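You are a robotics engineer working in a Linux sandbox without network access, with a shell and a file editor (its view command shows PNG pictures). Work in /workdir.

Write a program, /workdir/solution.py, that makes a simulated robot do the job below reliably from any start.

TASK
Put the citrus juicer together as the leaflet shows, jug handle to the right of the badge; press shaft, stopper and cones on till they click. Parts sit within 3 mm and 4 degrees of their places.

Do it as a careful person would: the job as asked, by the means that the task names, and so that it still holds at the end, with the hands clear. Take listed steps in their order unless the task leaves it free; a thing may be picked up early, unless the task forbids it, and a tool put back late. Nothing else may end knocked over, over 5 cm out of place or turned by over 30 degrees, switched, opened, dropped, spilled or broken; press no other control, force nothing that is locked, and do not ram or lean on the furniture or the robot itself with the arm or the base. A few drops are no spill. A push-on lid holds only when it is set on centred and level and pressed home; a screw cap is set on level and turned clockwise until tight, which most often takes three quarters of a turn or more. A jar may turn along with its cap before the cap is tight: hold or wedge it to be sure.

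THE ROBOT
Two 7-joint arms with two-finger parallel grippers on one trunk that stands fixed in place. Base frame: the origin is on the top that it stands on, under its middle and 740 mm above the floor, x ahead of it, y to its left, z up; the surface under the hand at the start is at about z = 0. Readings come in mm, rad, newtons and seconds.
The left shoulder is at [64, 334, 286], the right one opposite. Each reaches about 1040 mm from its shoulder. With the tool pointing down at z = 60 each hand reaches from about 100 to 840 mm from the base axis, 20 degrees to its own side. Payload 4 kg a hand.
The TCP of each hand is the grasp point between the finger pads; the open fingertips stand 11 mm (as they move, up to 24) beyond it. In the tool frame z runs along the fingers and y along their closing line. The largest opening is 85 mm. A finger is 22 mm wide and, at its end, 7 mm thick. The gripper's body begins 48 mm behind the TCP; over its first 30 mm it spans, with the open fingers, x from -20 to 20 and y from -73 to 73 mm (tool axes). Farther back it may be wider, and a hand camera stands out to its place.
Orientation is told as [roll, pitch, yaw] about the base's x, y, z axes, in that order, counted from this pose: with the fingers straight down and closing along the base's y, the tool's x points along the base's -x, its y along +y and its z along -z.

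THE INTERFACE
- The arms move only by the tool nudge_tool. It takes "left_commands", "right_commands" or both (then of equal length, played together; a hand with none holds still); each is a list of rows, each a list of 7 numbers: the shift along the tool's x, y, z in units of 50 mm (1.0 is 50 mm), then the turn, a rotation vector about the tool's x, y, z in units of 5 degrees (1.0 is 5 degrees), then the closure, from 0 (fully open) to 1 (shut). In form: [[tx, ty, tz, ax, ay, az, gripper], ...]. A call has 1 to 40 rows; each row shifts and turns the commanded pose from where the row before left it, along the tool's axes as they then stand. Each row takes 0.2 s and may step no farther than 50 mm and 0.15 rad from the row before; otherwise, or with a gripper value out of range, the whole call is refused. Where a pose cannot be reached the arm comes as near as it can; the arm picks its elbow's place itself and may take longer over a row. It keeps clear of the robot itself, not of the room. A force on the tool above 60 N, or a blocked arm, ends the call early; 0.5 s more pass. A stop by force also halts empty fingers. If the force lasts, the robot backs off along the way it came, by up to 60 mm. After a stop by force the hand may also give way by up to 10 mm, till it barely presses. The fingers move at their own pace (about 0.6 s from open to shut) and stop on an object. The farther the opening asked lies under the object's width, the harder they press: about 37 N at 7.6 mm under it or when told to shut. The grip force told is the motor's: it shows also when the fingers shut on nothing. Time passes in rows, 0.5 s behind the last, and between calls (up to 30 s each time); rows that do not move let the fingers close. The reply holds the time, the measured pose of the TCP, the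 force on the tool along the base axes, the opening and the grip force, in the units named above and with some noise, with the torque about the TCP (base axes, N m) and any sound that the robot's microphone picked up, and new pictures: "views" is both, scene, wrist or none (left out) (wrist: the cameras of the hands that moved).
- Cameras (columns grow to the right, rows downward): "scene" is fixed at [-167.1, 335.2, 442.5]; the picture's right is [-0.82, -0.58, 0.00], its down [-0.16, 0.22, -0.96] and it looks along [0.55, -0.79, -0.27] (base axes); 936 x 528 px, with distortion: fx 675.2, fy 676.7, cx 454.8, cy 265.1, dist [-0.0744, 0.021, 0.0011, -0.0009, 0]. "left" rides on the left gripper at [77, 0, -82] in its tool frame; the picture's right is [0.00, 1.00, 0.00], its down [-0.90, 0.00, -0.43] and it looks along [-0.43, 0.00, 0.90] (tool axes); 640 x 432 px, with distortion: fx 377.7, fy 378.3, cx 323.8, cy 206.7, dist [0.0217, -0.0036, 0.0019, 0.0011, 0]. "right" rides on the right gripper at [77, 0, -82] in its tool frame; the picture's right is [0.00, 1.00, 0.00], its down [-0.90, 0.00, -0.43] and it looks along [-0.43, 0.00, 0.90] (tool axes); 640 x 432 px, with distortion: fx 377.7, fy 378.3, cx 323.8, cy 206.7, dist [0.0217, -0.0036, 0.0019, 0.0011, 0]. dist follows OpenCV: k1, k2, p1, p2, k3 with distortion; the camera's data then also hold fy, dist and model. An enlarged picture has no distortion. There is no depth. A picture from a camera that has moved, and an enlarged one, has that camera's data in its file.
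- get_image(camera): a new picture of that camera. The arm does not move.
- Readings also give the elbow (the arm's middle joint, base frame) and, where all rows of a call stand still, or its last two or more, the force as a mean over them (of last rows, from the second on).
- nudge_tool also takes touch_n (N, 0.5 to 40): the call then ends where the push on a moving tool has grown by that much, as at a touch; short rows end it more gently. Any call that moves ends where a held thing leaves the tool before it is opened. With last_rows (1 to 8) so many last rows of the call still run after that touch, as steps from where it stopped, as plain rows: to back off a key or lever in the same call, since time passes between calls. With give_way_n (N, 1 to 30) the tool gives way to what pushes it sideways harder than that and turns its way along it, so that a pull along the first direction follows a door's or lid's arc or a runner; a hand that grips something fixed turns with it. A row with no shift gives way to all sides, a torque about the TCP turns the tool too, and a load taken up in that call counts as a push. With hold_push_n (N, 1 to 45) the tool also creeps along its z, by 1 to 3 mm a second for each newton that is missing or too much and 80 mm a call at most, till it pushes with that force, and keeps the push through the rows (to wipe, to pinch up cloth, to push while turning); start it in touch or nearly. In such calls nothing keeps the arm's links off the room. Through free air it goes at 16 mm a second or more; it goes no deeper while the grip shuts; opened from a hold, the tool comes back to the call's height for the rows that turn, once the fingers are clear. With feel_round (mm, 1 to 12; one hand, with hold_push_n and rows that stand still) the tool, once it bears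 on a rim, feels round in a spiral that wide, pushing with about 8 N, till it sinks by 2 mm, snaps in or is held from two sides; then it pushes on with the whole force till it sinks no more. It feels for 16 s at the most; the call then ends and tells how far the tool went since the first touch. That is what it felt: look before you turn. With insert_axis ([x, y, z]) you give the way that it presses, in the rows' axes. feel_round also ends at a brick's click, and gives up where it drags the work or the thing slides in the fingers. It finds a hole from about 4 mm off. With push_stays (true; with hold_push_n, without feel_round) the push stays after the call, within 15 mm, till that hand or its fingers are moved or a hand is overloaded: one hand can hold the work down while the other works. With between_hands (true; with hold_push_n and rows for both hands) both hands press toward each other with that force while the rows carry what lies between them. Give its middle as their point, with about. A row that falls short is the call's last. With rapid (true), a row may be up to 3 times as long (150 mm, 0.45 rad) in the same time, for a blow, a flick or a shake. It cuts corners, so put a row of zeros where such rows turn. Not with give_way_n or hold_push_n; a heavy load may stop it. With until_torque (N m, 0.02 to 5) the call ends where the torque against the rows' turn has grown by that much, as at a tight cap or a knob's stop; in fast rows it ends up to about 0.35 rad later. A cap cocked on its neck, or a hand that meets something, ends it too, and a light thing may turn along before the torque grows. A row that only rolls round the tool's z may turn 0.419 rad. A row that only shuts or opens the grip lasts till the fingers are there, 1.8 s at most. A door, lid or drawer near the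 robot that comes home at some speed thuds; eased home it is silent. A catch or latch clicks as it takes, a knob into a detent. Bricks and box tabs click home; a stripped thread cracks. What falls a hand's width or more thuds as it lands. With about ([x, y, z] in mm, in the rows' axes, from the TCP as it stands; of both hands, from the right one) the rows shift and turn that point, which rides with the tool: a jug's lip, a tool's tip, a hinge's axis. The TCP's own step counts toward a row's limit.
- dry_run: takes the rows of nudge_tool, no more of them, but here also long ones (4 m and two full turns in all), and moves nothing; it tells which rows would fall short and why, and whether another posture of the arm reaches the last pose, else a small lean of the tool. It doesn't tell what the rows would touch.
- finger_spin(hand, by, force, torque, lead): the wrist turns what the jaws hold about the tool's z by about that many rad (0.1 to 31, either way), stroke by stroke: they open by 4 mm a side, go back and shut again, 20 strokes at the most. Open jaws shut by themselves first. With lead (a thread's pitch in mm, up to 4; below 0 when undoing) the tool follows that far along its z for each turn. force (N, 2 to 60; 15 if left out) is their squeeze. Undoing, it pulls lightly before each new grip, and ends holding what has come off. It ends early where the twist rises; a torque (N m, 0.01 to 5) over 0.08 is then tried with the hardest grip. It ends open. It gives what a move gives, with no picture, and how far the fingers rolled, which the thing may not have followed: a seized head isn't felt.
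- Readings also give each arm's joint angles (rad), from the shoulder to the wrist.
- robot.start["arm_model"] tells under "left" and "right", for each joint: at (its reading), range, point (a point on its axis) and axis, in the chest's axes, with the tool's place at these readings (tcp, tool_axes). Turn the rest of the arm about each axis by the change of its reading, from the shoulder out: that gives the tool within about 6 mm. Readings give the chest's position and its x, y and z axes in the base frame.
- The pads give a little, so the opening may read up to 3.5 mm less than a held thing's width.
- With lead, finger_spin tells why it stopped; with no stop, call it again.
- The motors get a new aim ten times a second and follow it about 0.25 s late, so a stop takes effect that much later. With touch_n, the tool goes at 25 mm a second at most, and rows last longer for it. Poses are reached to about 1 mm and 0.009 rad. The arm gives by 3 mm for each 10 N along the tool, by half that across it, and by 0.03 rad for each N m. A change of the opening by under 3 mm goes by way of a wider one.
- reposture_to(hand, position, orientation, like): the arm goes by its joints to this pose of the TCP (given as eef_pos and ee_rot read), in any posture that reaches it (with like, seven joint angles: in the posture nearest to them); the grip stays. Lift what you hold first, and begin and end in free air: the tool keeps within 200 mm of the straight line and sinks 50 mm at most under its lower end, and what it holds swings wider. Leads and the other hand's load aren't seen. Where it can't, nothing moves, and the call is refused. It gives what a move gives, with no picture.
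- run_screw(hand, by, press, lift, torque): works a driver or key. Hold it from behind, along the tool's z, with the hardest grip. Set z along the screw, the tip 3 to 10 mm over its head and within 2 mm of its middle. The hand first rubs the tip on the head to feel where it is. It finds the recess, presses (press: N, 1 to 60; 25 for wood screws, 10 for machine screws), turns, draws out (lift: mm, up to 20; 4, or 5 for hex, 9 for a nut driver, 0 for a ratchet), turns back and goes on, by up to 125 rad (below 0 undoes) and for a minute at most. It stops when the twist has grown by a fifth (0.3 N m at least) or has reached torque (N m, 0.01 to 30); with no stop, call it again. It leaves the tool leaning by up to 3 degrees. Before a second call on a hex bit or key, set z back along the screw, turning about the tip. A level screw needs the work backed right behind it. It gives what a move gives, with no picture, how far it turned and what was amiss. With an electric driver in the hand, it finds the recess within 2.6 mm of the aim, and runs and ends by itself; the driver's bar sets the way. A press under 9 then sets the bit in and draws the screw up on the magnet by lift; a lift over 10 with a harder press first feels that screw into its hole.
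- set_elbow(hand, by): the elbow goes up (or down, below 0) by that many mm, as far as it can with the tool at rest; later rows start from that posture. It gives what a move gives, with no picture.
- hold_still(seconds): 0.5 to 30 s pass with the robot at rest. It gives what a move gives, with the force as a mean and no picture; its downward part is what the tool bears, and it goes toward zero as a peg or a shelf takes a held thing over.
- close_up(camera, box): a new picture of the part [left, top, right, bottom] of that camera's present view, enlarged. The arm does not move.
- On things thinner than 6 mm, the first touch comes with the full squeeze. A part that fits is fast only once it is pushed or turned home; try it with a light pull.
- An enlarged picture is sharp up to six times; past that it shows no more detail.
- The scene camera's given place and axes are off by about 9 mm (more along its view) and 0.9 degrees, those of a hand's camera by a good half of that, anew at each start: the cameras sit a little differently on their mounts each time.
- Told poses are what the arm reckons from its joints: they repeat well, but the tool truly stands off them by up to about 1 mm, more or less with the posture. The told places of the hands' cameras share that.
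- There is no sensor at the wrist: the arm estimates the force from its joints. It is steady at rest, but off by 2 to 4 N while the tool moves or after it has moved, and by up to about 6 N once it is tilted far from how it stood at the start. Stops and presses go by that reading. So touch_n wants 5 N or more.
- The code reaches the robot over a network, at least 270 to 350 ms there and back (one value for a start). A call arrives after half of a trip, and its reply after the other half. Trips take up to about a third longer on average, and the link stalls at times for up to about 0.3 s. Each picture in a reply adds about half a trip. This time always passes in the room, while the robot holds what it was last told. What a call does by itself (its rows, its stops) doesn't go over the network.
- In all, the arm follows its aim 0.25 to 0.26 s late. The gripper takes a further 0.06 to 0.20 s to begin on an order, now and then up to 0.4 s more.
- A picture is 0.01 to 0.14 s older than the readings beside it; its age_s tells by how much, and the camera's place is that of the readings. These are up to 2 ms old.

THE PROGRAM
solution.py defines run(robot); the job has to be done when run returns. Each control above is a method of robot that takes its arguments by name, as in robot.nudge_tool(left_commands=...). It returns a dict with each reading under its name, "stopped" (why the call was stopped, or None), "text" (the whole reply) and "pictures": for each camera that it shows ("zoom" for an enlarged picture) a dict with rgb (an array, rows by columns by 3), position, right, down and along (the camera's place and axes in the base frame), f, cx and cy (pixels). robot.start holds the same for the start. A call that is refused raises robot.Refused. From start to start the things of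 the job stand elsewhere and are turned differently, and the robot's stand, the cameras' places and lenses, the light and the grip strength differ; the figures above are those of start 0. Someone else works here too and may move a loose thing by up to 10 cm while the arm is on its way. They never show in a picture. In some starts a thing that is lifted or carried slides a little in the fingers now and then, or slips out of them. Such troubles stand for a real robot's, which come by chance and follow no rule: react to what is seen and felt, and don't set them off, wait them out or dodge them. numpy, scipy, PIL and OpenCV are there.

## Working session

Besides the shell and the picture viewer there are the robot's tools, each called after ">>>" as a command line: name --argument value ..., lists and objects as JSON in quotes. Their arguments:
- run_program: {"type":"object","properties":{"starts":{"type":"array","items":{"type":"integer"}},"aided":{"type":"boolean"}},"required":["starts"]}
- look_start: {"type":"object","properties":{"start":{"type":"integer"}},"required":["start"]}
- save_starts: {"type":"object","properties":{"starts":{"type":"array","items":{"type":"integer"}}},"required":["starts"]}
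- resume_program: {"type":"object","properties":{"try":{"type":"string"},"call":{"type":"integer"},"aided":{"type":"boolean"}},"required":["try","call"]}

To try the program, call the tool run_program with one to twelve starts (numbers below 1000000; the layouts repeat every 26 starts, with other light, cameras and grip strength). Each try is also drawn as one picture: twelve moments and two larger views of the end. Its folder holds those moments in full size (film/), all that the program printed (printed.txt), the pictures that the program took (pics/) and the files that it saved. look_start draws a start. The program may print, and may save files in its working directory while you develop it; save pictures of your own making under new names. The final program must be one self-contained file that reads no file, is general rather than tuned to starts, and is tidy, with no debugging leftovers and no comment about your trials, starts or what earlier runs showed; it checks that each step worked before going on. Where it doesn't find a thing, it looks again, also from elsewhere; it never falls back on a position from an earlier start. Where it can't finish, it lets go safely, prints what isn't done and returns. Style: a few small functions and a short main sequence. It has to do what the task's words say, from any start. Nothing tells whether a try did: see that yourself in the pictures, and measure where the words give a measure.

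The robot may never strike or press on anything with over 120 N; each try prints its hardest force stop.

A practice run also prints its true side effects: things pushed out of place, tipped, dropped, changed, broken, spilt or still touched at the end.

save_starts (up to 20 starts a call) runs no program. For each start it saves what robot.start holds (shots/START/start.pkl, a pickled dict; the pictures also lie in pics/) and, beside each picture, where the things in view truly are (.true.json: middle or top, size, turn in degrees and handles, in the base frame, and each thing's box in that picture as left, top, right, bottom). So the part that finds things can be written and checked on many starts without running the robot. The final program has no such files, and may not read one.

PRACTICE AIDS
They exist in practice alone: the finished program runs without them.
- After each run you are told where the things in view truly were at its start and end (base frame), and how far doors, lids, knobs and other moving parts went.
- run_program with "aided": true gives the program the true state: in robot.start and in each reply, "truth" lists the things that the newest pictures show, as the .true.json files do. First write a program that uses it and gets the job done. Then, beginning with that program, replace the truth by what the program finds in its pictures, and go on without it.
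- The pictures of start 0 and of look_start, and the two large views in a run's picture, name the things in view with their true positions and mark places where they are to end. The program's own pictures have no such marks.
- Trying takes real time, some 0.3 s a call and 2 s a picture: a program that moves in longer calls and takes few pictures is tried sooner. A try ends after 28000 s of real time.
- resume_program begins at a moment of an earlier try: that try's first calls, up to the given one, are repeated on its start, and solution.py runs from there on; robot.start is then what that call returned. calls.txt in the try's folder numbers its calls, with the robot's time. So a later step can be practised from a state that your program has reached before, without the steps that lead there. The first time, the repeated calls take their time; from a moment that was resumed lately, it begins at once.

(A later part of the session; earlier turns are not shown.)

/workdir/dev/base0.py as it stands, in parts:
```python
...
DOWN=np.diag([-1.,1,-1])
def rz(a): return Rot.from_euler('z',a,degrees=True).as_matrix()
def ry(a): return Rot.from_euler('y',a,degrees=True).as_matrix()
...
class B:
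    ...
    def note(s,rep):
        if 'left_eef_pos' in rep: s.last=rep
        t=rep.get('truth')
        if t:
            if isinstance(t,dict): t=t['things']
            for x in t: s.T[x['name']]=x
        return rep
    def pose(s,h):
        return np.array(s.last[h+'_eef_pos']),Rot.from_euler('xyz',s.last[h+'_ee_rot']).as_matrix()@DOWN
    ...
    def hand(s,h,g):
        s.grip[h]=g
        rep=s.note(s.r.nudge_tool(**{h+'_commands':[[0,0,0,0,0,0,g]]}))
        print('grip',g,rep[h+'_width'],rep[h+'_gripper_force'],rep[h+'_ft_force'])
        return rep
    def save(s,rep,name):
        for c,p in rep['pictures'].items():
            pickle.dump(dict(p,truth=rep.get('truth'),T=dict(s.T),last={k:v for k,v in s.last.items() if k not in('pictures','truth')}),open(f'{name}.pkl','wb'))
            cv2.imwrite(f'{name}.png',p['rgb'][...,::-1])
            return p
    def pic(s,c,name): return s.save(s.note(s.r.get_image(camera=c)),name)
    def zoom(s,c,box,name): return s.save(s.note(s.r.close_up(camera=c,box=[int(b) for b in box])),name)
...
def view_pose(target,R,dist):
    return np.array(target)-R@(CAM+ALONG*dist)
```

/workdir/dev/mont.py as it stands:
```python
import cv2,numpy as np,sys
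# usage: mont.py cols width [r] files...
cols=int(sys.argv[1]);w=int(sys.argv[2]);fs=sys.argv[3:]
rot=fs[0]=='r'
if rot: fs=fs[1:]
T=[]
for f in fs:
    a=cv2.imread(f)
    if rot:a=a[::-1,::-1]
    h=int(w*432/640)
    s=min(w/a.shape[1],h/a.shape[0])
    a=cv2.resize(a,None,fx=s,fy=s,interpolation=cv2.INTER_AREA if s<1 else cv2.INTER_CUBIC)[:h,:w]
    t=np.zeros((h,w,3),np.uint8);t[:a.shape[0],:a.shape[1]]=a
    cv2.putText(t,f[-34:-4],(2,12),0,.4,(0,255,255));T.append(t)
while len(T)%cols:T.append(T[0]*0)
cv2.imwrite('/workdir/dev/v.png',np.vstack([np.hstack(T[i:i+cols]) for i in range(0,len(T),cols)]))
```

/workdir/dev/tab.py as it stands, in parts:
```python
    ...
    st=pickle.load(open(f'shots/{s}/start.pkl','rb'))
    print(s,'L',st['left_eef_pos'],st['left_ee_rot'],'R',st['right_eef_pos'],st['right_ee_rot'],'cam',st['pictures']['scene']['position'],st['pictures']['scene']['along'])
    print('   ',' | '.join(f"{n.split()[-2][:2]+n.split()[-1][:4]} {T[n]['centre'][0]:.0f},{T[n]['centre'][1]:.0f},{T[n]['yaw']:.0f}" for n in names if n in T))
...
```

View /workdir/dev/v.png

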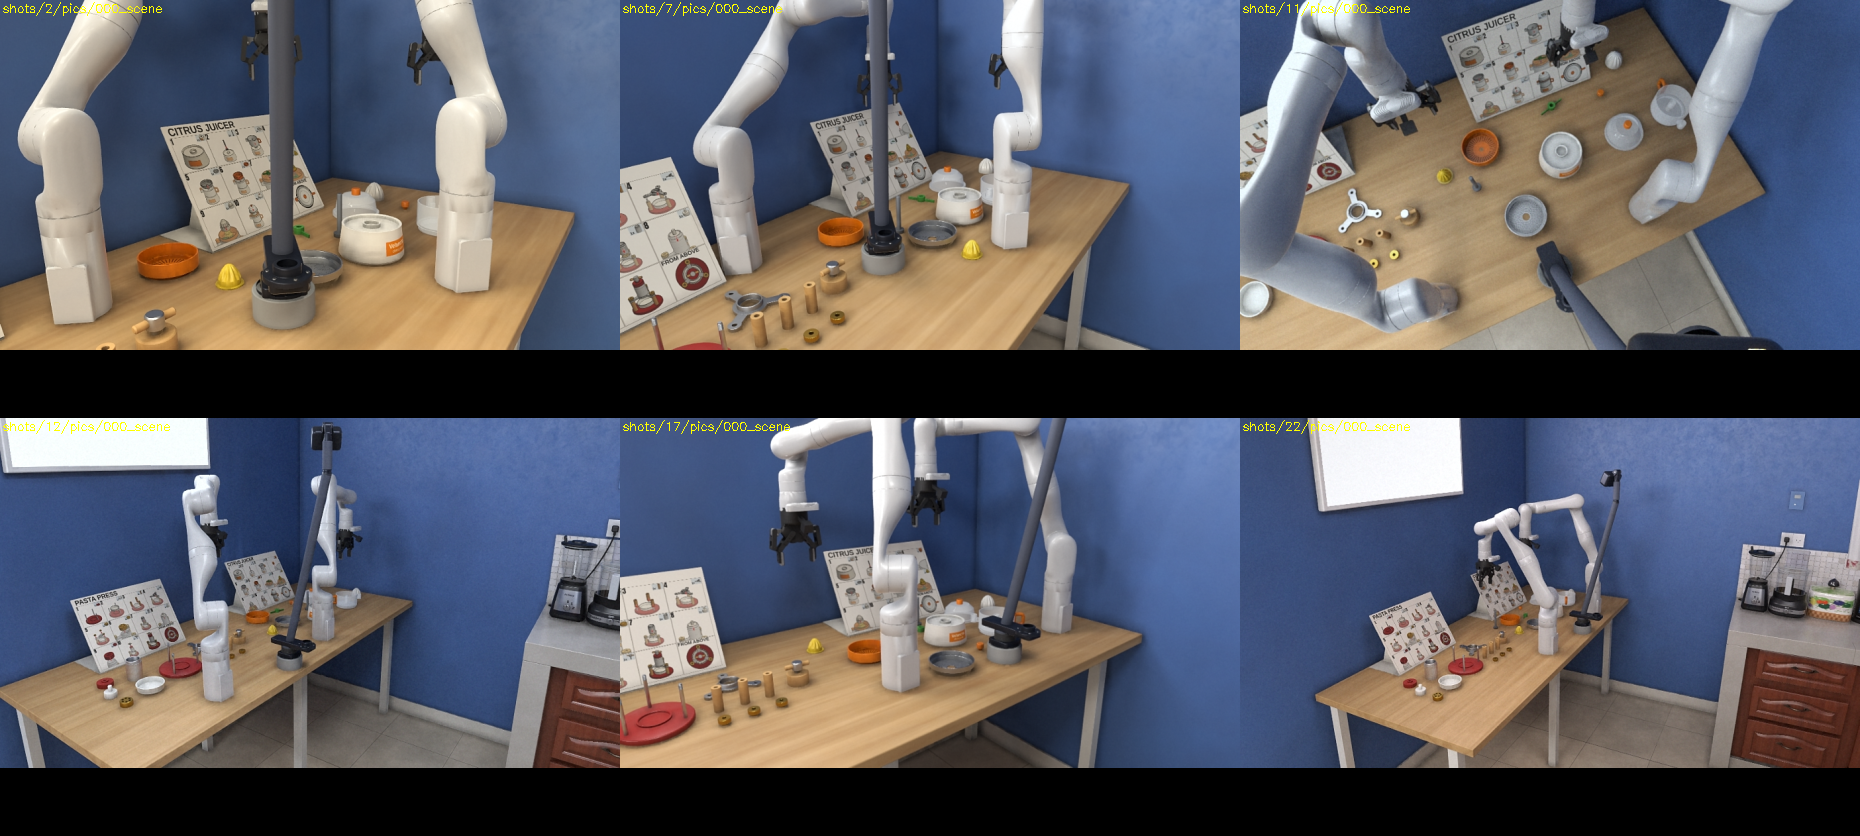

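```bash
cd /workdir; cat > dev/kin0.py <<'E'
class Kin:
    def __init__(s,start,h):
        m=start['arm_model'][h]; s.h=h
        C=np.array(start['chest axes']).T; c=np.array(start['chest position'])
        s.at=np.array(m['at']); s.range=np.array(m['range'])
        s.pt=np.array(m['point'])@C.T+c; s.ax=np.array(m['axis'])@C.T
        s.ax/=np.linalg.norm(s.ax,axis=1)[:,None]
        s.tcp=C@m['tcp']+c; s.R=Rot.from_matrix(C@np.array(m['tool_axes']).T).as_matrix()
    def fk(s,q):
        Rs=Rot.from_rotvec(s.ax*(np.array(q)-s.at)[:,None]).as_matrix()
        R=np.eye(3);t=np.zeros(3);P=[];A=[]
        for Ri,p,a in zip(Rs,s.pt,s.ax):
            P.append(R@p+t);A.append(R@a)
            t=t+R@(p-Ri@p);R=R@Ri
        return R@s.tcp+t,R@s.R,np.array(P),np.array(A)
    def ik(s,p,R):
        w=np.array(p)-R[:,2]*309.5-s.pt[0]
        az=np.arctan2(w[1],w[0])
        q=np.array([az*s.ax[0,2],.5,0,1.4,0,1.2,0])
        _,Q,_,A=s.fk(q)
        q[6]=np.arctan2(np.cross(Q[:,1],R[:,1])@A[6],Q[:,1]@R[:,1])
        for i in range(40):
            t,Q,P,A=s.fk(q)
            e=np.r_[p-t,300*Rot.from_matrix(R@Q.T).as_rotvec()]
            if np.abs(e).max()<.05:break
            J=np.c_[np.cross(A,t-P),300*A].T; J[:,2]=0
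            d=np.linalg.solve(J.T@J+100*np.eye(7),J.T@e)
            q+=d*min(1,.4/np.abs(d).max())
        q[6]=(q[6]+np.pi)%(2*np.pi)-np.pi
        return q
def rep_to(b,K,h,p,R):
    q=K[h].ik(np.array(p,float),R)
    t0=b.last['time']
    try: r=b.note(b.r.reposture_to(hand=h,position=[float(x) for x in p],orientation=Rot.from_matrix(R@DOWN).as_euler('xyz').tolist(),like=q.tolist()))
    except b.r.Refused as e:
        print('REFUSED',h,p,np.round(q,2),e);return
    pp,Q=b.pose(h)
    print('rep',h,np.round(p),'err',np.round(pp-p,1),'%.3f'%Rot.from_matrix(Q.T@R).magnitude(),'dt %.1f'%(r['time']-t0),'q',np.round(q,2),'dq',np.round(r[h+'_joint angles']-q,2),'fkerr',np.round(K[h].fk(r[h+'_joint angles'])[0]-pp,1),r['stopped'])
    for l in r['text'].split('\n'):
        if not l.startswith(('time','left_','right_','chest','left joints','right joints')): print('   !',l)
E
cat dev/base0.py dev/kin0.py > dev/t.py; cat >> dev/t.py <<'E'
np.set_printoptions(suppress=True,precision=2,linewidth=200)
st=pickle.load(open('shots/0/start.pkl','rb'))
for h in('left','right'):
    K=Kin(st,h); print(*K.fk(np.zeros(7)),sep='\n')
for s in range(26):
    st=pickle.load(open(f'shots/{s}/start.pkl','rb'))
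    print(s,np.array(st['left_joint angles']),np.array(st['right_joint angles']))
E
python3 dev/t.py
cat dev/base0.py dev/kin0.py > solution.py; cat >> solution.py <<'E'
def run(robot):
    np.set_printoptions(suppress=True,linewidth=200)
    b=B(robot); K={h:Kin(robot.start,h) for h in('left','right')}
    for h,y in(('left',330),('right',-330)):
        for yaw in (0,-70,70):
            rep_to(b,K,h,[290,y,450],rz(yaw)@DOWN)
            b.pic(h,f'sv_{h}{yaw}')
    rep_to(b,K,'left',[230,330,450],DOWN)
    rep_to(b,K,'left',[60,500,450],rz(90)@DOWN)
    h='right'
    c=np.array([273,-177,70.])
    for i,(yaw,pit,d) in enumerate([(0,0,300),(90,0,300),(180,0,300),(-90,0,300),(-90,0,200),(0,0,200),(90,0,200),(180,0,200),(30,25,250),(30,-20,250)]):
        R=rz(yaw)@ry(pit)@DOWN
        rep_to(b,K,h,view_pose(c,R,d),R)
        r=378*66/d
        b.zoom(h,[324-r*1.48,207-r,324+r*1.48,207+r],f'cal{i}')
    for g in (0,.3,.5,.75,1):
        b.hand(h,g); b.pic(h,f'fing{g}')
    rep_to(b,K,h,[400,200,300],rz(30)@DOWN)
    rep_to(b,K,h,[300,-550,300],rz(30)@DOWN)
    rep_to(b,K,h,[400,200,300],rz(30)@DOWN)
    for i,(g,yaw) in enumerate([(1,30),(0,30),(0,120),(.5,-150)]):
        b.hand(h,g)
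        rep_to(b,K,h,[330,150,190],rz(yaw)@DOWN)
        b.pic('scene',f'hand{i}')
E
```

```text
[  59.96  328.49 1330.54]
[[-1. -0.  0.]
 [ 0. -1.  0.]
 [ 0.  0.  1.]]
[[  60.03  329.88  157.6 ]
 [  59.99  335.25  285.9 ]
 [  60.02  341.62  496.3 ]
 [  60.01  335.26  706.64]
 [  59.95  328.9   915.1 ]
 [  60.    328.72 1021.04]
 [  59.98  328.5  1188.44]]
[[ 0.  0. -1.]
 [ 0.  1.  0.]
 [ 0.  0.  1.]
 [ 0.  1. -0.]
 [ 0.  0.  1.]
 [ 0.  1. -0.]
 [ 0.  0.  1.]]
[  59.87 -328.71 1330.64]
[[-1. -0.  0.]
 [ 0. -1.  0.]
 [ 0.  0.  1.]]
[[  59.77 -330.12  157.6 ]
 [  59.76 -335.51  285.9 ]
 [  59.77 -341.83  496.28]
 [  59.76 -335.49  706.74]
 [  59.79 -329.1   915.22]
 [  59.78 -328.96 1021.14]
 [  59.85 -328.76 1188.64]]
[[ 0.  0.  1.]
 [ 0.  1.  0.]
 [-0.  0. -1.]
 [ 0.  1.  0.]
 [-0.  0. -1.]
 [ 0.  1. -0.]
 [-0. -0. -1.]]
0 [ 0.77  0.58  0.05  0.85 -0.03  1.71  2.41] [-0.95  0.43  0.47  1.38 -0.19  1.38 -1.72]
1 [ 0.3   0.18 -0.42  1.47  0.07  1.51  2.43] [-0.76  0.55 -1.43  1.48  0.54  1.58  2.51]
2 [ 0.71  0.55 -0.02  0.89  0.01  1.69  2.41] [ 0.54  0.33  1.15  1.48 -0.3   1.52 -2.54]
3 [-0.38  0.39  0.43  1.35 -0.16  1.43 -2.33] [ 0.92  0.45  0.05  1.2  -0.02  1.49  2.27]
4 [-0.29  0.39 -0.72  1.46  0.26  1.39  2.7 ] [-0.    0.37 -0.67  1.52  0.23  1.33  2.45]
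5 [ 0.61  0.54 -0.21  0.93  0.11  1.68  2.37] [-1.44  0.08  0.15  1.59 -0.01  1.48 -1.56]
6 [ 0.83  0.61  0.14  0.8  -0.08  1.74  2.42] [ 0.13  0.27  0.77  1.46 -0.18  1.49 -2.5 ]
7 [ 0.64  0.8  -0.09  0.71  0.06  1.63  2.44] [ 0.01  0.04  0.37  1.66 -0.02  1.44 -2.78]
8 [ 0.68  0.64 -0.26  0.76  0.16  1.75  2.28] [ 0.27  0.17  0.73  1.74 -0.12  1.28 -2.65]
9 [ 0.39  0.21 -0.34  1.54  0.07  1.41  2.4 ] [-0.64  0.45 -1.21  1.39  0.42  1.58  2.62]
10 [ 0.17  0.21  0.55  1.63 -0.11  1.33 -2.75] [ 0.82  0.39 -0.02  1.25  0.01  1.5   2.3 ]
11 [-0.    0.27 -0.57  1.46  0.14  1.45  2.58] [-0.61  0.62 -1.27  1.61  0.6   1.37  2.41]
12 [ 0.66  0.61 -0.25  0.81  0.14  1.74  2.31] [-0.98  0.43  0.42  1.41 -0.17  1.34 -1.73]
13 [-0.05  0.25  0.57  1.54 -0.14  1.39 -2.51] [ 0.87  0.42  0.01  1.26 -0.01  1.47  2.29]
14 [ 0.5   0.75 -0.33  0.79  0.23  1.62  2.41] [ 0.01  0.4   0.73  1.4  -0.27  1.44 -2.43]
15 [-0.02  0.29  0.63  1.67 -0.18  1.23 -2.45] [0.83 0.4  0.   1.41 0.   1.33 2.31]
16 [ 0.55  0.32  1.08  1.76 -0.3   1.24 -2.53] [ 0.83  0.38  0.02  1.4  -0.    1.37  2.33]
17 [ 0.64  0.25  1.19  1.79 -0.24  1.26 -2.53] [ 0.79  0.33  0.01  1.29 -0.    1.52  2.36]
18 [-0.11  0.12  0.48  1.55 -0.06  1.48 -2.55] [ 0.87  0.49 -0.02  1.42  0.01  1.23  2.25]
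19 [ 0.83  0.6   0.15  0.84 -0.09  1.7   2.43] [-0.31  0.06  0.32  1.67 -0.02  1.42 -2.51]
20 [-0.05  0.19  0.56  1.67 -0.1   1.31 -2.52] [ 0.81  0.66  0.    0.93 -0.    1.55  2.33]
21 [ 0.64  0.54 -0.14  0.92  0.07  1.68  2.39] [-0.06  0.28  0.59  1.4  -0.15  1.51 -2.5 ]
22 [-0.19  0.51 -0.75  1.47  0.35  1.3   2.55] [-0.03  0.35 -0.72  1.44  0.23  1.44  2.46]
23 [ 0.93  0.47  0.04  1.03 -0.02  1.64  2.24] [-1.01  0.09  0.28  1.67 -0.03  1.39 -1.85]
24 [ 0.02  0.44  0.78  1.35 -0.31  1.47 -2.4 ] [ 0.81  0.4  -0.01  1.44  0.01  1.31  2.31]
25 [ 0.77  0.58  0.05  0.85 -0.03  1.71  2.41] [-0.97  0.08  0.31  1.59 -0.03  1.48 -1.85]
```

>>> run_program --starts '[1]' --aided true

```text
start 1: the program ran to its end; ended at 255 s after 59 calls; force stops 0; side effects: none; picture: runs/008_start1/film.png
truly, at the start (base frame, mm): juicer base middle [273.0, -177.0, 35.0], turned -115.0 degrees; juice jug middle [217.0, -454.0, 35.0], turned 96.0 degrees; fine juice sieve middle [250.0, 20.0, 14.0], turned 144.0 degrees; pulp strainer middle [457.0, 195.0, 17.0], turned -139.0 degrees; pulp wiper middle [434.0, -170.0, 8.0], turned -83.0 degrees; dust cover middle [438.0, -377.0, 37.0], turned -106.0 degrees; drive shaft middle [305.0, 211.0, 52.0], turned 130.0 degrees; spout stopper middle [461.0, 79.0, 11.0], turned 13.0 degrees; small reamer cone middle [423.0, -30.0, 20.0], turned -81.0 degrees; large reamer cone middle [479.0, -534.0, 27.0], turned -24.0 degrees; juicer leaflet middle [629.0, -160.0, 133.0], turned -90.0 degrees; press spindle middle [325.0, 335.0, 31.0], turned -90.0 degrees; spindle holder middle [325.0, 335.0, 15.0], turned -90.0 degrees
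truly, at the end (base frame, mm): juicer base middle [273.0, -177.0, 35.0], turned -115.0 degrees; juice jug middle [217.0, -454.0, 35.0], turned 96.0 degrees; fine juice sieve middle [250.0, 20.0, 14.0], turned 144.0 degrees; pulp strainer middle [457.0, 195.0, 17.0], turned -139.0 degrees; pulp wiper middle [434.0, -170.0, 8.0], turned -83.0 degrees; dust cover middle [438.0, -377.0, 37.0], turned -106.0 degrees; drive shaft middle [305.0, 211.0, 52.0], turned 130.0 degrees; spout stopper middle [461.0, 79.0, 11.0], turned 13.0 degrees; small reamer cone middle [423.0, -30.0, 20.0], turned -81.0 degrees; large reamer cone middle [479.0, -534.0, 27.0], turned -24.0 degrees; press spindle middle [325.0, 335.0, 31.0], turned -90.0 degrees; spindle holder middle [325.0, 335.0, 15.0], turned -90.0 degrees; wooden leg middle [300.0, 420.0, 30.0], turned -90.0 degrees; thumb nut middle [235.0, 415.0, 7.0], turned -90.0 degrees; wooden leg middle [300.0, 480.0, 30.0], turned -90.0 degrees; thumb nut middle [235.0, 480.0, 7.0], turned -90.0 degrees
0.77 0.93] dq [-0.02  0.   -0.02 -0.    0.    0.   -0.  ] fkerr [-0.4  0.3 -0.1] None
rep right [ 264. -177.  169.] err [0.  0.3 0. ] 0.003 dt 6.0 q [0.64 0.09 0.   2.29 0.   0.77 2.5 ] dq [-0.1   0.   -0.11 -0.    0.01 -0.   -0.01] fkerr [-0.4 -0.1 -0.4] None
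rep right [ 273. -186.  169.] err [-0.1  0.3  0.4] 0.003 dt 14.9 q [ 0.59  0.09  0.    2.28  0.    0.77 -2.16] dq [ 0.01 -0.    0.   -0.   -0.    0.    0.01] fkerr [-0.   0.1  0. ] None
rep right [ 282. -177.  169.] err [-0.2  0.  -0.4] 0.005 dt 6.2 q [ 0.6   0.12  0.    2.25  0.    0.77 -0.6 ] dq [-0.05  0.   -0.05 -0.    0.01 -0.   -0.02] fkerr [ 0.1  0.4 -0. ] None
rep right [ 302. -160.  213.] err [0.3 0.3 0.4] 0.002 dt 12.0 q [ 0.58  0.41  0.    1.77 -0.02  1.4   3.09] dq [-0.08  0.01 -0.11 -0.01  0.03  0.   -0.05] fkerr [ 0.4 -1.  -0.1] None
REFUSED right [ 205.60068914 -215.91301027  194.64919987] [ 0.83 -0.43  0.    2.62  0.18  0.62  2.7 ] it found no way there; nothing moved
grip 0 85.2 0.0 [0.9, -1.2, -0.4]
grip 0.3 59.2 0.1 [0.5, -1.0, -0.3]
grip 0.5 42.0 0.1 [0.9, -1.1, -0.3]
grip 0.75 21.2 0.0 [0.7, -0.4, -0.8]
grip 1 0.0 30.5 [0.0, -0.4, -0.7]
rep right [400 200 300] err [-0.4 -0.1 -0.5] 0.003 dt 4.6 q [1.   0.86 0.   0.55 0.   1.73 2.67] dq [-0.01  0.   -0.04 -0.    0.03  0.   -0.01] fkerr [-0.1 -0.5  0.4] None
rep right [ 300 -550  300] err [-0.1  0.2  0.2] 0.004 dt 14.0 q [-0.74  0.06  0.    1.82  0.    1.26 -1.87] dq [ 0.08 -0.    0.09  0.   -0.01 -0.    0.01] fkerr [-0.2 -0.5 -0.1] None
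rep right [400 200 300] err [-0.5  0.2  0.4] 0.007 dt 14.1 q [1.   0.86 0.   0.55 0.   1.73 2.67] dq [-0.01 -0.   -0.04  0.    0.03 -0.   -0.02] fkerr [-0.   0.2  0.5] None
grip 1 0.0 30.4 [1.0, -0.9, -0.8]
rep right [330 150 190] err [-0.1 -0.1  0. ] 0.006 dt 2.9 q [1.06 0.66 0.   1.29 0.   1.19 2.61] dq [-0.01 -0.   -0.03  0.    0.02 -0.   -0.02] fkerr [-0.4  0.2  0.5] None
grip 0 84.8 0.1 [-0.1, 0.2, -0.2]
rep right [330 150 190] err [ 0.1 -0.1 -0.1] 0.005 dt 1.0 q [1.06 0.66 0.   1.29 0.   1.19 2.61] dq [-0.02  0.   -0.03 -0.    0.02 -0.   -0.02] fkerr [ 0.4 -0.3  0.1] None
grip 0 84.8 0.0 [-0.1, -0.1, -0.6]
rep right [330 150 190] err [-0.1  0.1  0. ] 0.005 dt 14.5 q [ 1.06  0.66  0.    1.29  0.    1.19 -2.1 ] dq [ 0.01 -0.    0.01  0.   -0.01 -0.01  0.01] fkerr [ 0.4 -0.1  0.3] None
grip 0.5 42.8 0.1 [0.5, 0.0, -0.4]
rep right [330 150 190] err [-0.1  0.4  0.1] 0.002 dt 5.5 q [ 1.06  0.66  0.    1.29  0.    1.19 -0.53] dq [-0.01  0.   -0.01 -0.    0.01  0.   -0.01] fkerr [ 0.3 -0.1  0.3] None
```

```bash
cd /workdir; head -22 runs/008_start1/printed.txt
```

```text
rep left [290 330 450] err [ 0.2 -0.2 -0.4] 0.004 dt 16.7 q [-0.01 -0.19  0.    1.57 -0.    1.76 -3.14] dq [-0.34  0.   -0.25 -0.01 -0.05  0.    0.09] fkerr [ 0.2 -0.6 -0.1] None
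rep left [290 330 450] err [-0.1  0.2  0.1] 0.005 dt 4.8 q [-0.01 -0.19  0.    1.57 -0.    1.76 -1.91] dq [-0.05  0.   -0.04 -0.   -0.    0.    0.01] fkerr [-0.1 -0.2  0.3] None
rep left [290 330 450] err [-0.2  0.   0.3] 0.003 dt 12.5 q [-0.01 -0.19  0.    1.57 -0.    1.76  1.93] dq [ 0.03 -0.    0.02  0.    0.   -0.   -0.01] fkerr [ 0.1 -0.6 -0.1] None
rep right [ 290 -330  450] err [-0.3 -0.6 -0.3] 0.004 dt 17.4 q [-0.   -0.19  0.    1.57  0.    1.76 -3.14] dq [-0.33 -0.   -0.24 -0.   -0.05 -0.    0.09] fkerr [ 0.1 -0.1 -0.3] None
rep right [ 290 -330  450] err [-0.2 -0.3 -0.3] 0.002 dt 15.9 q [-0.01 -0.19  0.    1.57  0.    1.76  1.93] dq [ 0.04 -0.    0.03  0.    0.   -0.   -0.01] fkerr [ 0.   0.  -0.2] None
rep right [ 290 -330  450] err [-0.3  0.4 -0.4] 0.003 dt 12.5 q [-0.   -0.19  0.    1.57  0.    1.76 -1.91] dq [-0.03 -0.   -0.03  0.   -0.   -0.    0.01] fkerr [ 0.4 -0.4 -0.1] None
rep left [230 330 450] err [-0.3 -0.5  0.2] 0.006 dt 15.7 q [-0.01 -0.33  0.    1.66 -0.    1.81 -3.13] dq [-0.2  -0.   -0.11 -0.   -0.03  0.    0.09] fkerr [ 0.   0.5 -0.4] None
rep left [ 60 500 450] err [-0.2 -0.2 -0.4] 0.003 dt 5.0 q [-1.58 -0.33  0.    1.66 -0.    1.81 -3.13] dq [-0.16  0.   -0.08 -0.   -0.03  0.    0.08] fkerr [ 0.2  0.3 -0.1] None
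rep right [ 221. -177.  259.] err [-0.1 -0.1 -0.2] 0.005 dt 13.4 q [ 0.75 -0.15  0.    2.16  0.    1.13  2.39] dq [ 0.05 -0.    0.04  0.    0.01 -0.   -0.02] fkerr [-0.3 -0.1 -0.3] None
rep right [ 273. -229.  259.] err [-0.2  0.3 -0.5] 0.005 dt 14.2 q [ 0.44 -0.11  0.    2.13  0.    1.13 -2.01] dq [-0.09 -0.   -0.08  0.   -0.01 -0.    0.02] fkerr [0.1 0.3 0.3] None
rep right [ 325. -177.  259.] err [-0.2  0.4 -0.4] 0.004 dt 5.8 q [ 0.52  0.06  0.    1.97  0.    1.12 -0.52] dq [-0.1   0.   -0.11 -0.    0.01 -0.   -0.01] fkerr [ 0.5 -0.2  0.4] None
rep right [ 273. -125.  259.] err [-0.1 -0.1 -0.4] 0.006 dt 5.3 q [0.76 0.03 0.   1.99 0.   1.12 0.81] dq [-0.27  0.01 -0.28 -0.01  0.02 -0.   -0.02] fkerr [ 0.3 -0.3  0.6] None
rep right [ 273. -168.  169.] err [-0.1 -0.1 -0.1] 0.005 dt 2.5 q [0.65 0.12 0.   2.25 0.   0.77 0.93] dq [-0.02  0.   -0.02 -0.    0.    0.   -0.  ] fkerr [-0.4  0.3 -0.1] None
rep right [ 264. -177.  169.] err [0.  0.3 0. ] 0.003 dt 6.0 q [0.64 0.09 0.   2.29 0.   0.77 2.5 ] dq [-0.1   0.   -0.11 -0.    0.01 -0.   -0.01] fkerr [-0.4 -0.1 -0.4] None
rep right [ 273. -186.  169.] err [-0.1  0.3  0.4] 0.003 dt 14.9 q [ 0.59  0.09  0.    2.28  0.    0.77 -2.16] dq [ 0.01 -0.    0.   -0.   -0.    0.    0.01] fkerr [-0.   0.1  0. ] None
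rep right [ 282. -177.  169.] err [-0.2  0.  -0.4] 0.005 dt 6.2 q [ 0.6   0.12  0.    2.25  0.    0.77 -0.6 ] dq [-0.05  0.   -0.05 -0.    0.01 -0.   -0.02] fkerr [ 0.1  0.4 -0. ] None
rep right [ 302. -160.  213.] err [0.3 0.3 0.4] 0.002 dt 12.0 q [ 0.58  0.41  0.    1.77 -0.02  1.4   3.09] dq [-0.08  0.01 -0.11 -0.01  0.03  0.   -0.05] fkerr [ 0.4 -1.  -0.1] None
REFUSED right [ 205.60068914 -215.91301027  194.64919987] [ 0.83 -0.43  0.    2.62  0.18  0.62  2.7 ] it found no way there; nothing moved
grip 0 85.2 0.0 [0.9, -1.2, -0.4]
grip 0.3 59.2 0.1 [0.5, -1.0, -0.3]
grip 0.5 42.0 0.1 [0.9, -1.1, -0.3]
grip 0.75 21.2 0.0 [0.7, -0.4, -0.8]
```

```bash
cd /workdir; cat dev/base0.py dev/kin0.py > dev/t.py; cat >> dev/t.py <<'E'
import re
np.set_printoptions(suppress=True,precision=2,linewidth=200)
st=pickle.load(open('shots/1/start.pkl','rb'))
K={h:Kin(st,h) for h in('left','right')}
Q={h:np.array(st[h+'_joint angles']) for h in K}
for l in open('runs/007_start1/printed.txt'):
    if l.startswith('go'): h=l.split()[1]
    if l.startswith('    q'):
        q1=np.array(eval(l[6:l.index(']')+1])); q=Q[h].copy(); k=K[h]
        p0,R0,*_=k.fk(q);p1,R1,*_=k.fk(q1); rv=Rot.from_matrix(R1@R0.T).as_rotvec()
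        for u in np.linspace(0,1,60):
            t,R,P,A=k.fk(q)
            e=np.r_[p0+u*(p1-p0)-t,300*Rot.from_matrix(Rot.from_rotvec(rv*u).as_matrix()@R0@R.T).as_rotvec()]
            q+=np.linalg.pinv(np.c_[np.cross(A,t-P),300*A].T)@e
        print(h,q1-Q[h],'err',q-q1); Q[h]=q1
E
python3 dev/t.py; cd runs/008_start1;  python3 ../../dev/mont.py 4 480 sv_*.png fing0.png fing0.3.png fing0.75.png fing1.png cal0.png cal5.png
```

```text
right [-0.61  0.06 -0.21 -0.02  0.07  0.13  0.45] err [ 0.  0. -0.  0.  0.  0. -0.]
left [ 0.97 -0.44  1.63  0.25  0.17  0.01  0.63] err [-1.48  0.23 -1.18 -0.03 -0.25 -0.03  0.33]
left [ 1.8  -0.82  0.4  -0.35  0.57  0.19 -1.25] err [-1.96  1.88 -0.53 -0.   -1.51 -0.05  1.29]
left [-1.27  0.32 -0.59  0.34 -0.17  0.12  0.59] err [ 0.19 -0.18 -0.15 -0.    0.1   0.2  -0.25]
left [-0.2  -0.21  0.12 -0.36  0.36  0.21  0.65] err [ 0.04 -0.05 -0.08 -0.    0.06  0.07 -0.05]
right [ 1.47  0.36  0.57 -0.25 -0.09 -0.13 -0.87] err [-0.    0.01 -0.02  0.    0.01  0.   -0.01]
right [-0.01 -0.25 -0.01  0.49  0.16 -0.42 -0.31] err [ 0.01 -0.01  0.02  0.   -0.01 -0.01  0.01]
right [ 0.52 -0.32  0.31  0.45  0.32 -0.29 -0.71] err [-0.09  0.05 -0.14 -0.    0.05  0.07 -0.05]
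right [-0.51  0.1  -0.37 -0.36 -0.51  0.31  0.68] err [ 0.05 -0.05  0.1   0.   -0.06 -0.03  0.07]
right [ 0.12  0.31  0.04 -0.17 -0.1   0.08  0.04] err [-0.  0. -0. -0.  0.  0. -0.]
right [ 0.24 -0.26  0.09  0.29  0.18 -0.27 -0.36] err [-0.  0. -0. -0.  0.  0. -0.]
right [ 0.7  -0.05  0.22  0.14  0.31  0.11 -0.76] err [-0.01  0.   -0.01 -0.    0.    0.   -0.  ]
right [-0.61 -0.12 -0.29 -0.18 -0.5  -0.    0.72] err [-0.    0.   -0.01 -0.    0.01  0.   -0.01]
right [-0.12  0.75  0.19 -1.19  0.11  0.65  0.8 ] err [-0.    0.   -0.01  0.    0.01  0.   -0.  ]
right [-0.02 -0.28  0.02  0.64  0.16 -0.5  -0.34] err [ 0.01 -0.01  0.02  0.   -0.01 -0.01  0.01]
right [ 0.36 -0.23  0.2   0.47  0.35 -0.26 -0.65] err [-0.01  0.   -0.01 -0.    0.01  0.01 -0.  ]
right [-0.31  0.05 -0.24 -0.38 -0.47  0.32  0.56] err [-0.    0.   -0.01 -0.    0.01  0.   -0.01]
right [ 0.32  0.62  0.1  -1.36  0.01  0.7   0.48] err [-0.01 -0.01 -0.01  0.04  0.   -0.02 -0.01]
right [-0.08 -0.29  0.04  0.81  0.08 -0.56 -0.34] err [-0.    0.   -0.01 -0.    0.01  0.   -0.  ]
right [ 0.29 -0.21  0.2   0.52  0.3  -0.3  -0.58] err [-0.01  0.   -0.01 -0.    0.01  0.   -0.  ]
right [-0.23  0.06 -0.22 -0.4  -0.37  0.32  0.45] err [-0.    0.   -0.01 -0.    0.01  0.   -0.  ]
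right [-0.02  0.2  -0.07 -0.31 -0.17  0.23  0.12] err [-0.    0.   -0.01 -0.    0.    0.   -0.  ]
right [ 0.1  -0.21  0.06  0.44  0.19 -0.32 -0.29] err [ 0.01 -0.01  0.03  0.   -0.02 -0.01  0.01]
right [ 0.41 -0.1   0.2   0.24  0.29 -0.05 -0.47] err [-0.    0.   -0.01 -0.    0.01  0.   -0.  ]
right [-0.3   0.01 -0.2  -0.17 -0.33  0.05  0.34] err [-0.    0.   -0.01 -0.    0.    0.   -0.  ]
```

View /workdir/dev/v.png

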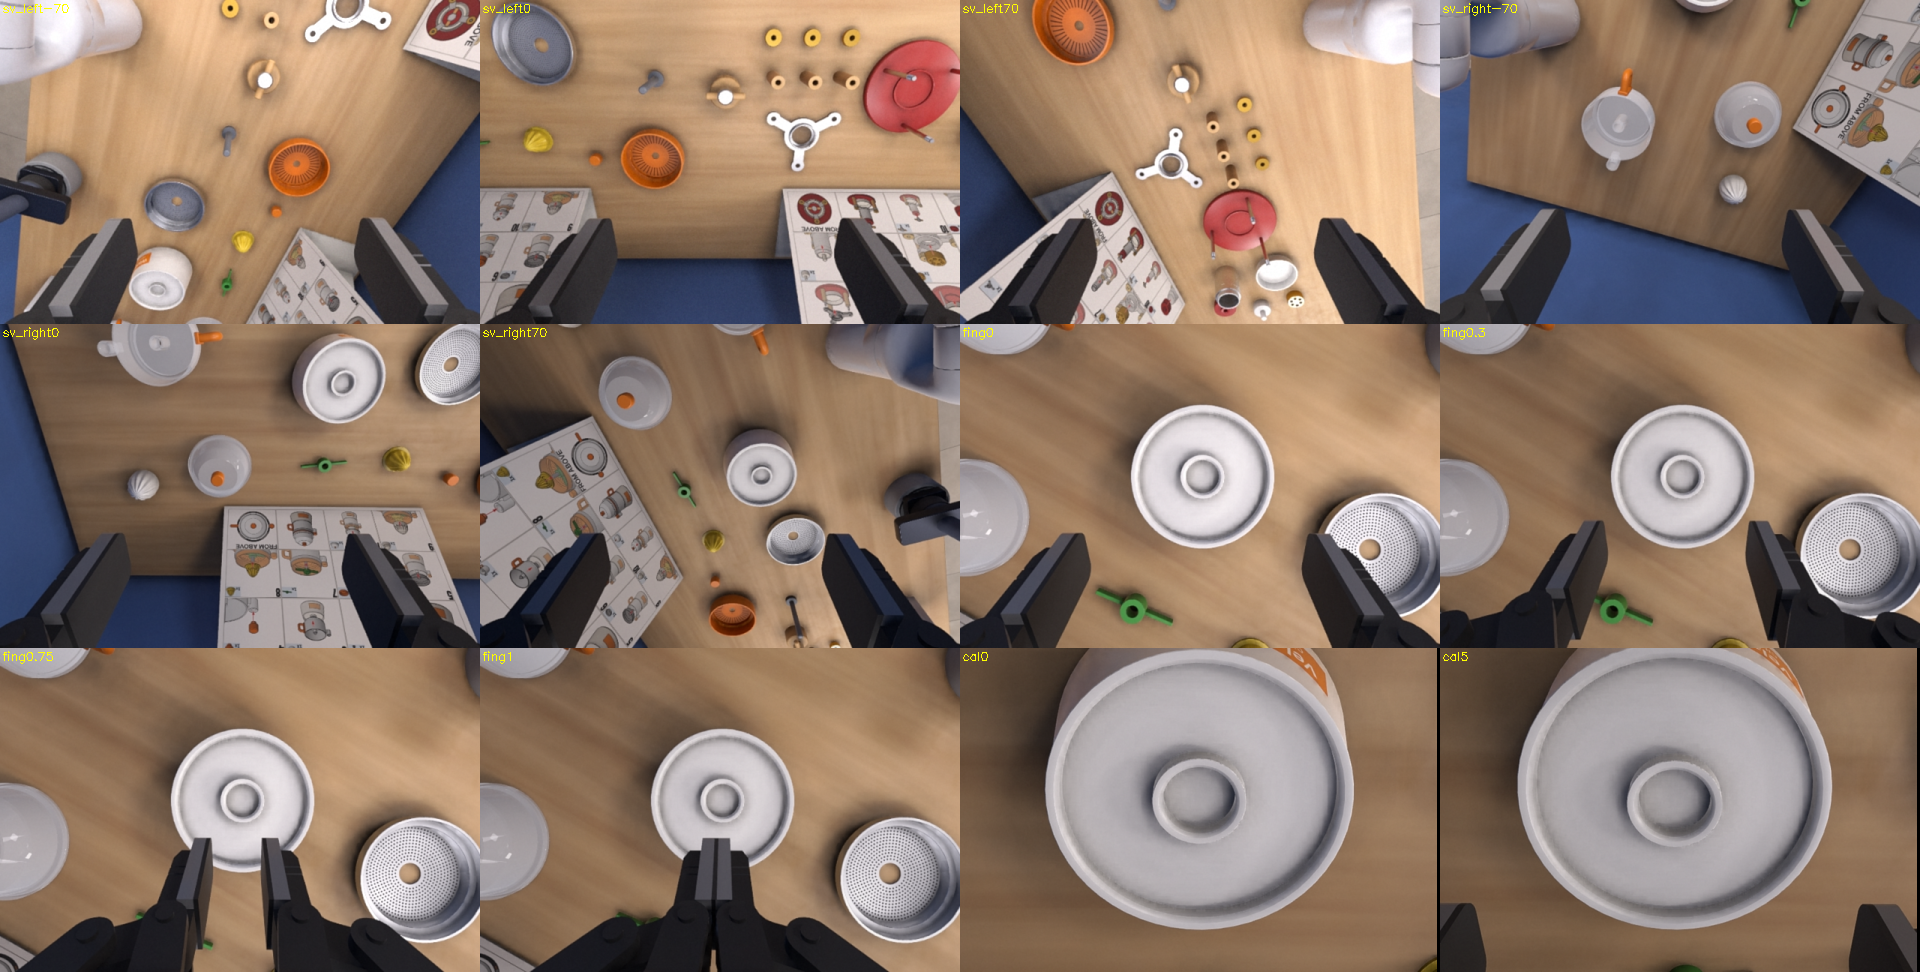

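```bash
cd /workdir; cat > dev/meas.py <<'E'
import numpy as np, cv2, pickle, glob
from scipy.spatial.transform import Rotation as Rot
from scipy.optimize import least_squares
np.set_printoptions(suppress=True,precision=2,linewidth=200)
class V:
    def __init__(s,f):
        p=s.p=pickle.load(open(f,'rb'))
        s.R=Rot.from_matrix(np.c_[p['right'],p['down'],p['along']]).as_matrix(); s.t=p['position']
        s.f=np.array([p['f'],p.get('fy',p['f'])]); s.c=np.array([p['cx'],p['cy']])
        im=p['rgb']
        if 'dist' in p: im=cv2.undistort(im,np.array([[s.f[0],0,s.c[0]],[0,s.f[1],s.c[1]],[0,0,1]]),p['dist'])
        s.rgb=im
        s.im=cv2.GaussianBlur(im.astype(np.float32),(0,0),1.0)
    def proj(s,X,m):
        c=((X-s.t)@s.R-m[:3])@Rot.from_rotvec(m[3:6]/200).as_matrix()
        return c[...,:2]/c[...,2:]*s.f+s.c
    def samp(s,u):
        sh=u.shape[:-1]; u=u.reshape(sh[0],-1,2).astype(np.float32)
        return cv2.remap(s.im,u,None,cv2.INTER_LINEAR,borderMode=cv2.BORDER_REPLICATE).reshape(*sh,3)
    def edges(s,X,T,m,w):
        u=s.proj(X,m); d=s.proj(X+T*.1,m)-u; n=np.c_[d[:,1],-d[:,0]]; n/=np.linalg.norm(n,axis=1)[:,None]
        k=np.arange(-w,w+.01,.25); P=u[:,None]+k[None,:,None]*n[:,None]
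        g=np.linalg.norm(s.samp(P+n[:,None])-s.samp(P-n[:,None]),axis=-1)
        j=g.argmax(1); ok=(j>0)&(j<len(k)-1)&(g.max(1)>5)
        return u+k[j,None]*n,n,ok
a=np.linspace(0,2*np.pi,120,endpoint=False);C=np.c_[np.cos(a),np.sin(a),0*a];TT=np.c_[-np.sin(a),np.cos(a),0*a]
def ring(xy,r,z): return C*r+[xy[0],xy[1],z]
if __name__=='__main__':
    vs=[V(f) for f in sorted(glob.glob('runs/008_start1/cal[0-8].pkl')+glob.glob('runs/006_start1/juicer_base?.pkl'))]
    for v in vs[:3]:
        L=v.p['last'];R=Rot.from_euler('xyz',L['right_ee_rot']).as_matrix()@np.diag([-1,1,-1])
        print((v.t-L['right_eef_pos'])@R,np.round(R.T@v.R,4).tolist())
    x=np.r_[3,0,0,0,0,0,273,-177,61.,18.3,70]
    for w in (14,14,8,8,5,5,3,3):
        E=[[v.edges(ring(x[6:8],*rz),TT,x,w) for rz in((x[8],70),(x[9],x[10]))] for v in vs]
        def res(x): return np.array([[((v.proj(ring(x[6:8],*rz),x)-u)*n).sum(1)*ok for rz,(u,n,ok) in zip(((x[8],70),(x[9],x[10])),e)] for v,e in zip(vs,E)])
        x=least_squares(lambda x:res(x).ravel(),x,loss='cauchy',f_scale=w/4).x
        print(x,np.median(np.abs(res(x)),axis=(1,2)))
    np.save('dev/m1.npy',x[:6])
E
python3 dev/meas.py
```

```text
[ 76.12  -0.06 -80.54] [[0.0015, -0.9021, -0.4315], [1.0, 0.001, 0.0014], [-0.0008, -0.4315, 0.9021]]
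[ 75.5    0.25 -81.  ] [[0.0023, -0.9043, -0.4269], [1.0, 0.0011, 0.0031], [-0.0024, -0.4269, 0.9043]]
[ 76.31   0.55 -80.45] [[0.0006, -0.9037, -0.4282], [1.0, 0.0008, -0.0002], [0.0005, -0.4282, 0.9037]]
[   3.08    0.58    2.27   -0.6    -0.44   -5.56  272.9  -176.63   61.61   17.71   68.21] [2.2  1.62 1.22 2.34 1.75 2.69 2.46 2.56 1.54 1.64 2.62 2.54]
[   2.84    0.97    1.02   -0.64   -0.3    -3.38  272.84 -176.24   62.37   17.96   68.44] [2.23 1.77 1.31 2.39 2.08 2.62 3.23 3.01 1.81 1.39 2.66 3.03]
[   2.83    1.13    2.33   -0.75   -0.28   -3.51  272.99 -175.48   62.24   18.71   69.32] [0.64 0.63 1.91 0.87 1.93 0.51 0.94 0.92 0.92 0.3  0.96 1.21]
[   2.87    1.18    2.38   -0.74   -0.31   -3.17  273.   -175.4    62.25   18.8    69.32] [0.53 0.5  1.53 0.98 1.95 0.31 0.82 0.41 1.02 0.3  0.62 1.3 ]
[   2.86    1.15    2.48   -0.77   -0.33   -2.89  272.98 -175.24   62.22   19.02   69.61] [0.41 0.22 1.63 0.6  1.51 0.28 0.57 0.38 1.04 0.27 0.52 1.02]
[   2.87    1.22    2.49   -0.72   -0.34   -2.85  272.99 -175.22   62.22   19.04   69.65] [0.5  0.24 1.54 0.62 1.16 0.28 0.59 0.43 1.07 0.29 0.5  1.01]
[   2.85    1.29    2.73   -0.7    -0.35   -2.33  273.   -175.23   62.16   19.01   69.8 ] [0.4  0.25 1.16 0.57 1.47 0.24 0.58 0.35 1.14 0.28 0.44 1.15]
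[   2.84    1.28    2.73   -0.71   -0.34   -2.25  273.   -175.23   62.17   19.01   69.78] [0.49 0.26 1.21 0.52 1.5  0.26 0.53 0.26 1.02 0.26 0.49 1.22]
```

```bash
cd /workdir; cat > dev/t.py <<'E'
from meas import *
for f in sorted(glob.glob('runs/008_start1/[cfs]*.pkl')):
    v=V(f); h='left' if 'left' in f else 'right'
    L=v.p['last'];R=Rot.from_euler('xyz',L[h+'_ee_rot']).as_matrix()@np.diag([-1,1,-1])
    print(f[16:],L['time'],L[h+'_eef_pos'],L[h+'_ee_rot'],v.t,(v.t-L[h+'_eef_pos'])@R,np.round(R.T@v.R[:,2],4).tolist())
for h in('left','right'):
  A=[]
  for s in range(26):
    L=pickle.load(open(f'shots/{s}/start.pkl','rb'));p=L['pictures'][h]
    R=Rot.from_euler('xyz',L[h+'_ee_rot']).as_matrix()@np.diag([-1,1,-1])
    A.append(np.r_[(p['position']-L[h+'_eef_pos'])@R,1000*p['along']@R,1000*p['right']@R])
  print(np.mean(A,0),np.std(A,0))
print(v.p['last']['text'][:200])
E
python3 dev/t.py; cat runs/008_start1/pics/0{02,19}_*.json; cat runs/008_start1/calls.txt | sed -n 15,22p
```

```text
cal0.pkl 113.9 [220.9, -177.1, 258.7] [-0.003, -0.004, 0.0] [ 144.5 -176.7  339.2] [ 76.08   0.16 -80.81] [-0.4299, 0.0006, 0.9029]
cal1.pkl 128.1 [272.8, -228.7, 258.4] [-0.002, -0.004, 1.574] [ 273.7 -305.5  338.7] [ 76.48  -0.82 -80.61] [-0.431, 0.0006, 0.9023]
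cal2.pkl 133.9 [324.8, -176.6, 258.5] [0.002, 0.0, 3.138] [ 402.6 -177.   338.9] [ 77.8    0.28 -80.4 ] [-0.4297, -0.0014, 0.903]
cal3.pkl 139.2 [272.9, -125.1, 258.5] [0.004, 0.0, -1.575] [273.7 -47.9 339.4] [ 77.2   0.8 -80.9] [-0.4302, 0.0005, 0.9027]
cal4.pkl 141.7 [272.9, -168.1, 168.5] [-0.002, -0.002, -1.567] [273.2 -90.7 248.9] [ 77.24   0.43 -80.56] [-0.4307, 0.0015, 0.9025]
cal5.pkl 147.7 [264.0, -176.7, 168.6] [0.002, 0.0, 0.002] [ 188.  -176.7  249.3] [ 76.     0.31 -80.7 ] [-0.4307, 0.0001, 0.9025]
cal6.pkl 162.6 [272.9, -185.7, 169.0] [0.0, 0.0, 1.574] [ 273.8 -262.5  249.5] [ 76.8   -0.65 -80.5 ] [-0.4313, 0.0005, 0.9022]
cal7.pkl 168.8 [281.8, -177.0, 168.2] [0.003, 0.0, 3.138] [ 359.4 -176.9  248.8] [ 77.6   -0.14 -80.6 ] [-0.4299, 0.0003, 0.9029]
cal8.pkl 180.8 [302.0, -160.1, 213.6] [-0.002, 0.436, 0.522] [ 272.1 -177.4  319. ] [ 75.82  -0.25 -80.95] [-0.4305, 0.0004, 0.9026]
cal9.pkl 180.8 [302.0, -160.1, 213.6] [-0.002, 0.436, 0.522] [ 272.1 -177.4  319. ] [ 75.82  -0.25 -80.95] [-0.4305, 0.0004, 0.9026]
fing0.3.pkl 184.9 [301.9, -160.2, 213.6] [-0.002, 0.436, 0.522] [ 272.1 -177.4  319. ] [ 75.7   -0.21 -81.01] [-0.4305, 0.0003, 0.9026]
fing0.5.pkl 186.6 [301.9, -160.2, 213.6] [-0.002, 0.436, 0.522] [ 272.1 -177.4  318.9] [ 75.66  -0.21 -80.92] [-0.4305, 0.0004, 0.9026]
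fing0.75.pkl 188.5 [301.9, -160.1, 213.5] [-0.002, 0.436, 0.522] [ 272.1 -177.3  318.9] [ 75.7   -0.21 -81.01] [-0.4305, 0.0004, 0.9026]
fing0.pkl 183.2 [301.9, -160.2, 213.6] [-0.002, 0.436, 0.522] [ 272.1 -177.4  319. ] [ 75.7   -0.21 -81.01] [-0.4305, 0.0004, 0.9026]
fing1.pkl 190.5 [301.9, -160.1, 213.5] [-0.002, 0.436, 0.522] [ 272.1 -177.4  318.9] [ 75.75  -0.3  -80.99] [-0.4305, 0.0004, 0.9026]
sv_left-70.pkl 21.5 [289.9, 330.2, 450.1] [-0.004, 0.002, -1.22] [263.4 402.1 531.9] [ 76.79  -0.5  -81.65] [-0.4303, 0.002, 0.9027]
sv_left0.pkl 16.7 [290.2, 329.8, 449.6] [-0.004, 0.0, 0.0] [213.2 329.8 531. ] [ 77.    -0.33 -81.4 ] [-0.4311, 0.0014, 0.9023]
sv_left70.pkl 34.0 [289.8, 330.0, 450.3] [-0.002, 0.0, 1.22] [262.8 257.7 531.8] [ 77.18   0.35 -81.5 ] [-0.4312, 0.0003, 0.9023]
sv_right-70.pkl 67.3 [289.8, -330.3, 449.7] [0.002, 0.0, -1.223] [ 264.2 -257.6  530.2] [ 77.07   0.87 -80.5 ] [-0.4296, -0.0001, 0.903]
sv_right0.pkl 51.4 [289.7, -330.6, 449.7] [0.0, -0.002, 0.003] [ 213.5 -330.6  530. ] [ 76.04   0.23 -80.45] [-0.4311, 0.0022, 0.9023]
sv_right70.pkl 79.8 [289.7, -329.6, 449.6] [-0.002, 0.002, 1.222] [ 264.2 -401.5  530.1] [ 76.45  -0.77 -80.35] [-0.4313, -0.0004, 0.9022]
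[  76.96    0.07  -81.69 -430.39    0.27  902.65    0.07 1000.     -0.26] [0.32 0.36 0.14 0.95 0.95 0.45 1.01 0.   1.04]
[  76.81   -0.09  -80.33 -430.27    0.28  902.7     0.07 1000.     -0.28] [0.56 0.72 0.24 0.88 1.11 0.43 0.98 0.   1.21]
time: 79.8
left_eef_pos: [289.8, 330.1, 450.3]
left_ee_rot: [-0.002, 0.0, 1.22]
left_ft_force: [-0.1, -0.2, -1.0]
left_wrist_torque: [0.0, 0.04, -0.07]
left_width: 85.2
left_gripper_force: 0.0
left_jo
15 113.9 s reposture_to
16 114.2 s close_up
17 128.1 s reposture_to
18 128.4 s close_up
19 133.9 s reposture_to
20 134.2 s close_up
21 139.2 s reposture_to
22 139.6 s close_upcat: 'runs/008_start1/pics/002_*.json': No such file or directory
cat: 'runs/008_start1/pics/019_*.json': No such file or directory
```

```bash
cd /workdir; python3 - <<'E'
s=open('dev/meas.py').read()
s=s.replace("        s.f=np","""        L=p['last'];R=Rot.from_euler('xyz',L[h+'_ee_rot']).as_matrix()@np.diag([-1,1,-1])
        if MODE==2: R=s.R@NOM.T
        s.tR=R;s.tp=np.array(L[h+'_eef_pos'])
        if MODE: s.t=s.tp+R@[77,0,-82]; s.R=R@NOM
        s.f=np""").replace("def __init__(s,f)","def __init__(s,f,h='right',MODE=2)").replace("class V:","import sys\nNOM=Rot.from_matrix(np.c_[[0,1,0],[-.9027,0,-.4303],[-.4303,0,.9027]]).as_matrix()\nclass V:")
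s=s.replace("vs=[V(f)","vs=[V(f,MODE=int(sys.argv[1]))").replace("(14,14,8,8,5,5,3,3)","(8,8,5,5,5,5,3,3,3,3,3,3)").replace("61.,18.3","62.2,19").replace("3,0,0,0,0,0,273","3,1,2.5,-.7,-.3,0,273").replace("        print(x,np.median","    print(x,np.median").replace("vs[:3]","vs[:0]")
open('dev/meas.py','w').write(s)
E
for m in 0 1 2; do python3 dev/meas.py $m; done
```

```text
[   2.83    1.28    2.71   -0.71   -0.34   -2.26  273.   -175.23   62.17   19.01   69.77] [0.5  0.25 1.12 0.51 1.48 0.26 0.51 0.26 1.13 0.26 0.49 1.24]
[   3.09    1.18    5.61   -0.37   -0.4    -4.67  272.14 -175.5    61.72   18.84   70.02] [0.5  0.51 0.72 0.52 0.48 0.74 0.77 0.72 0.99 0.48 0.47 0.76]
[   3.01    1.32    4.4    -0.28   -0.32   -4.58  272.12 -175.32   62.05   18.95   69.84] [0.25 0.75 0.5  0.75 0.5  0.26 0.26 1.48 1.25 0.5  0.5  0.52]
```

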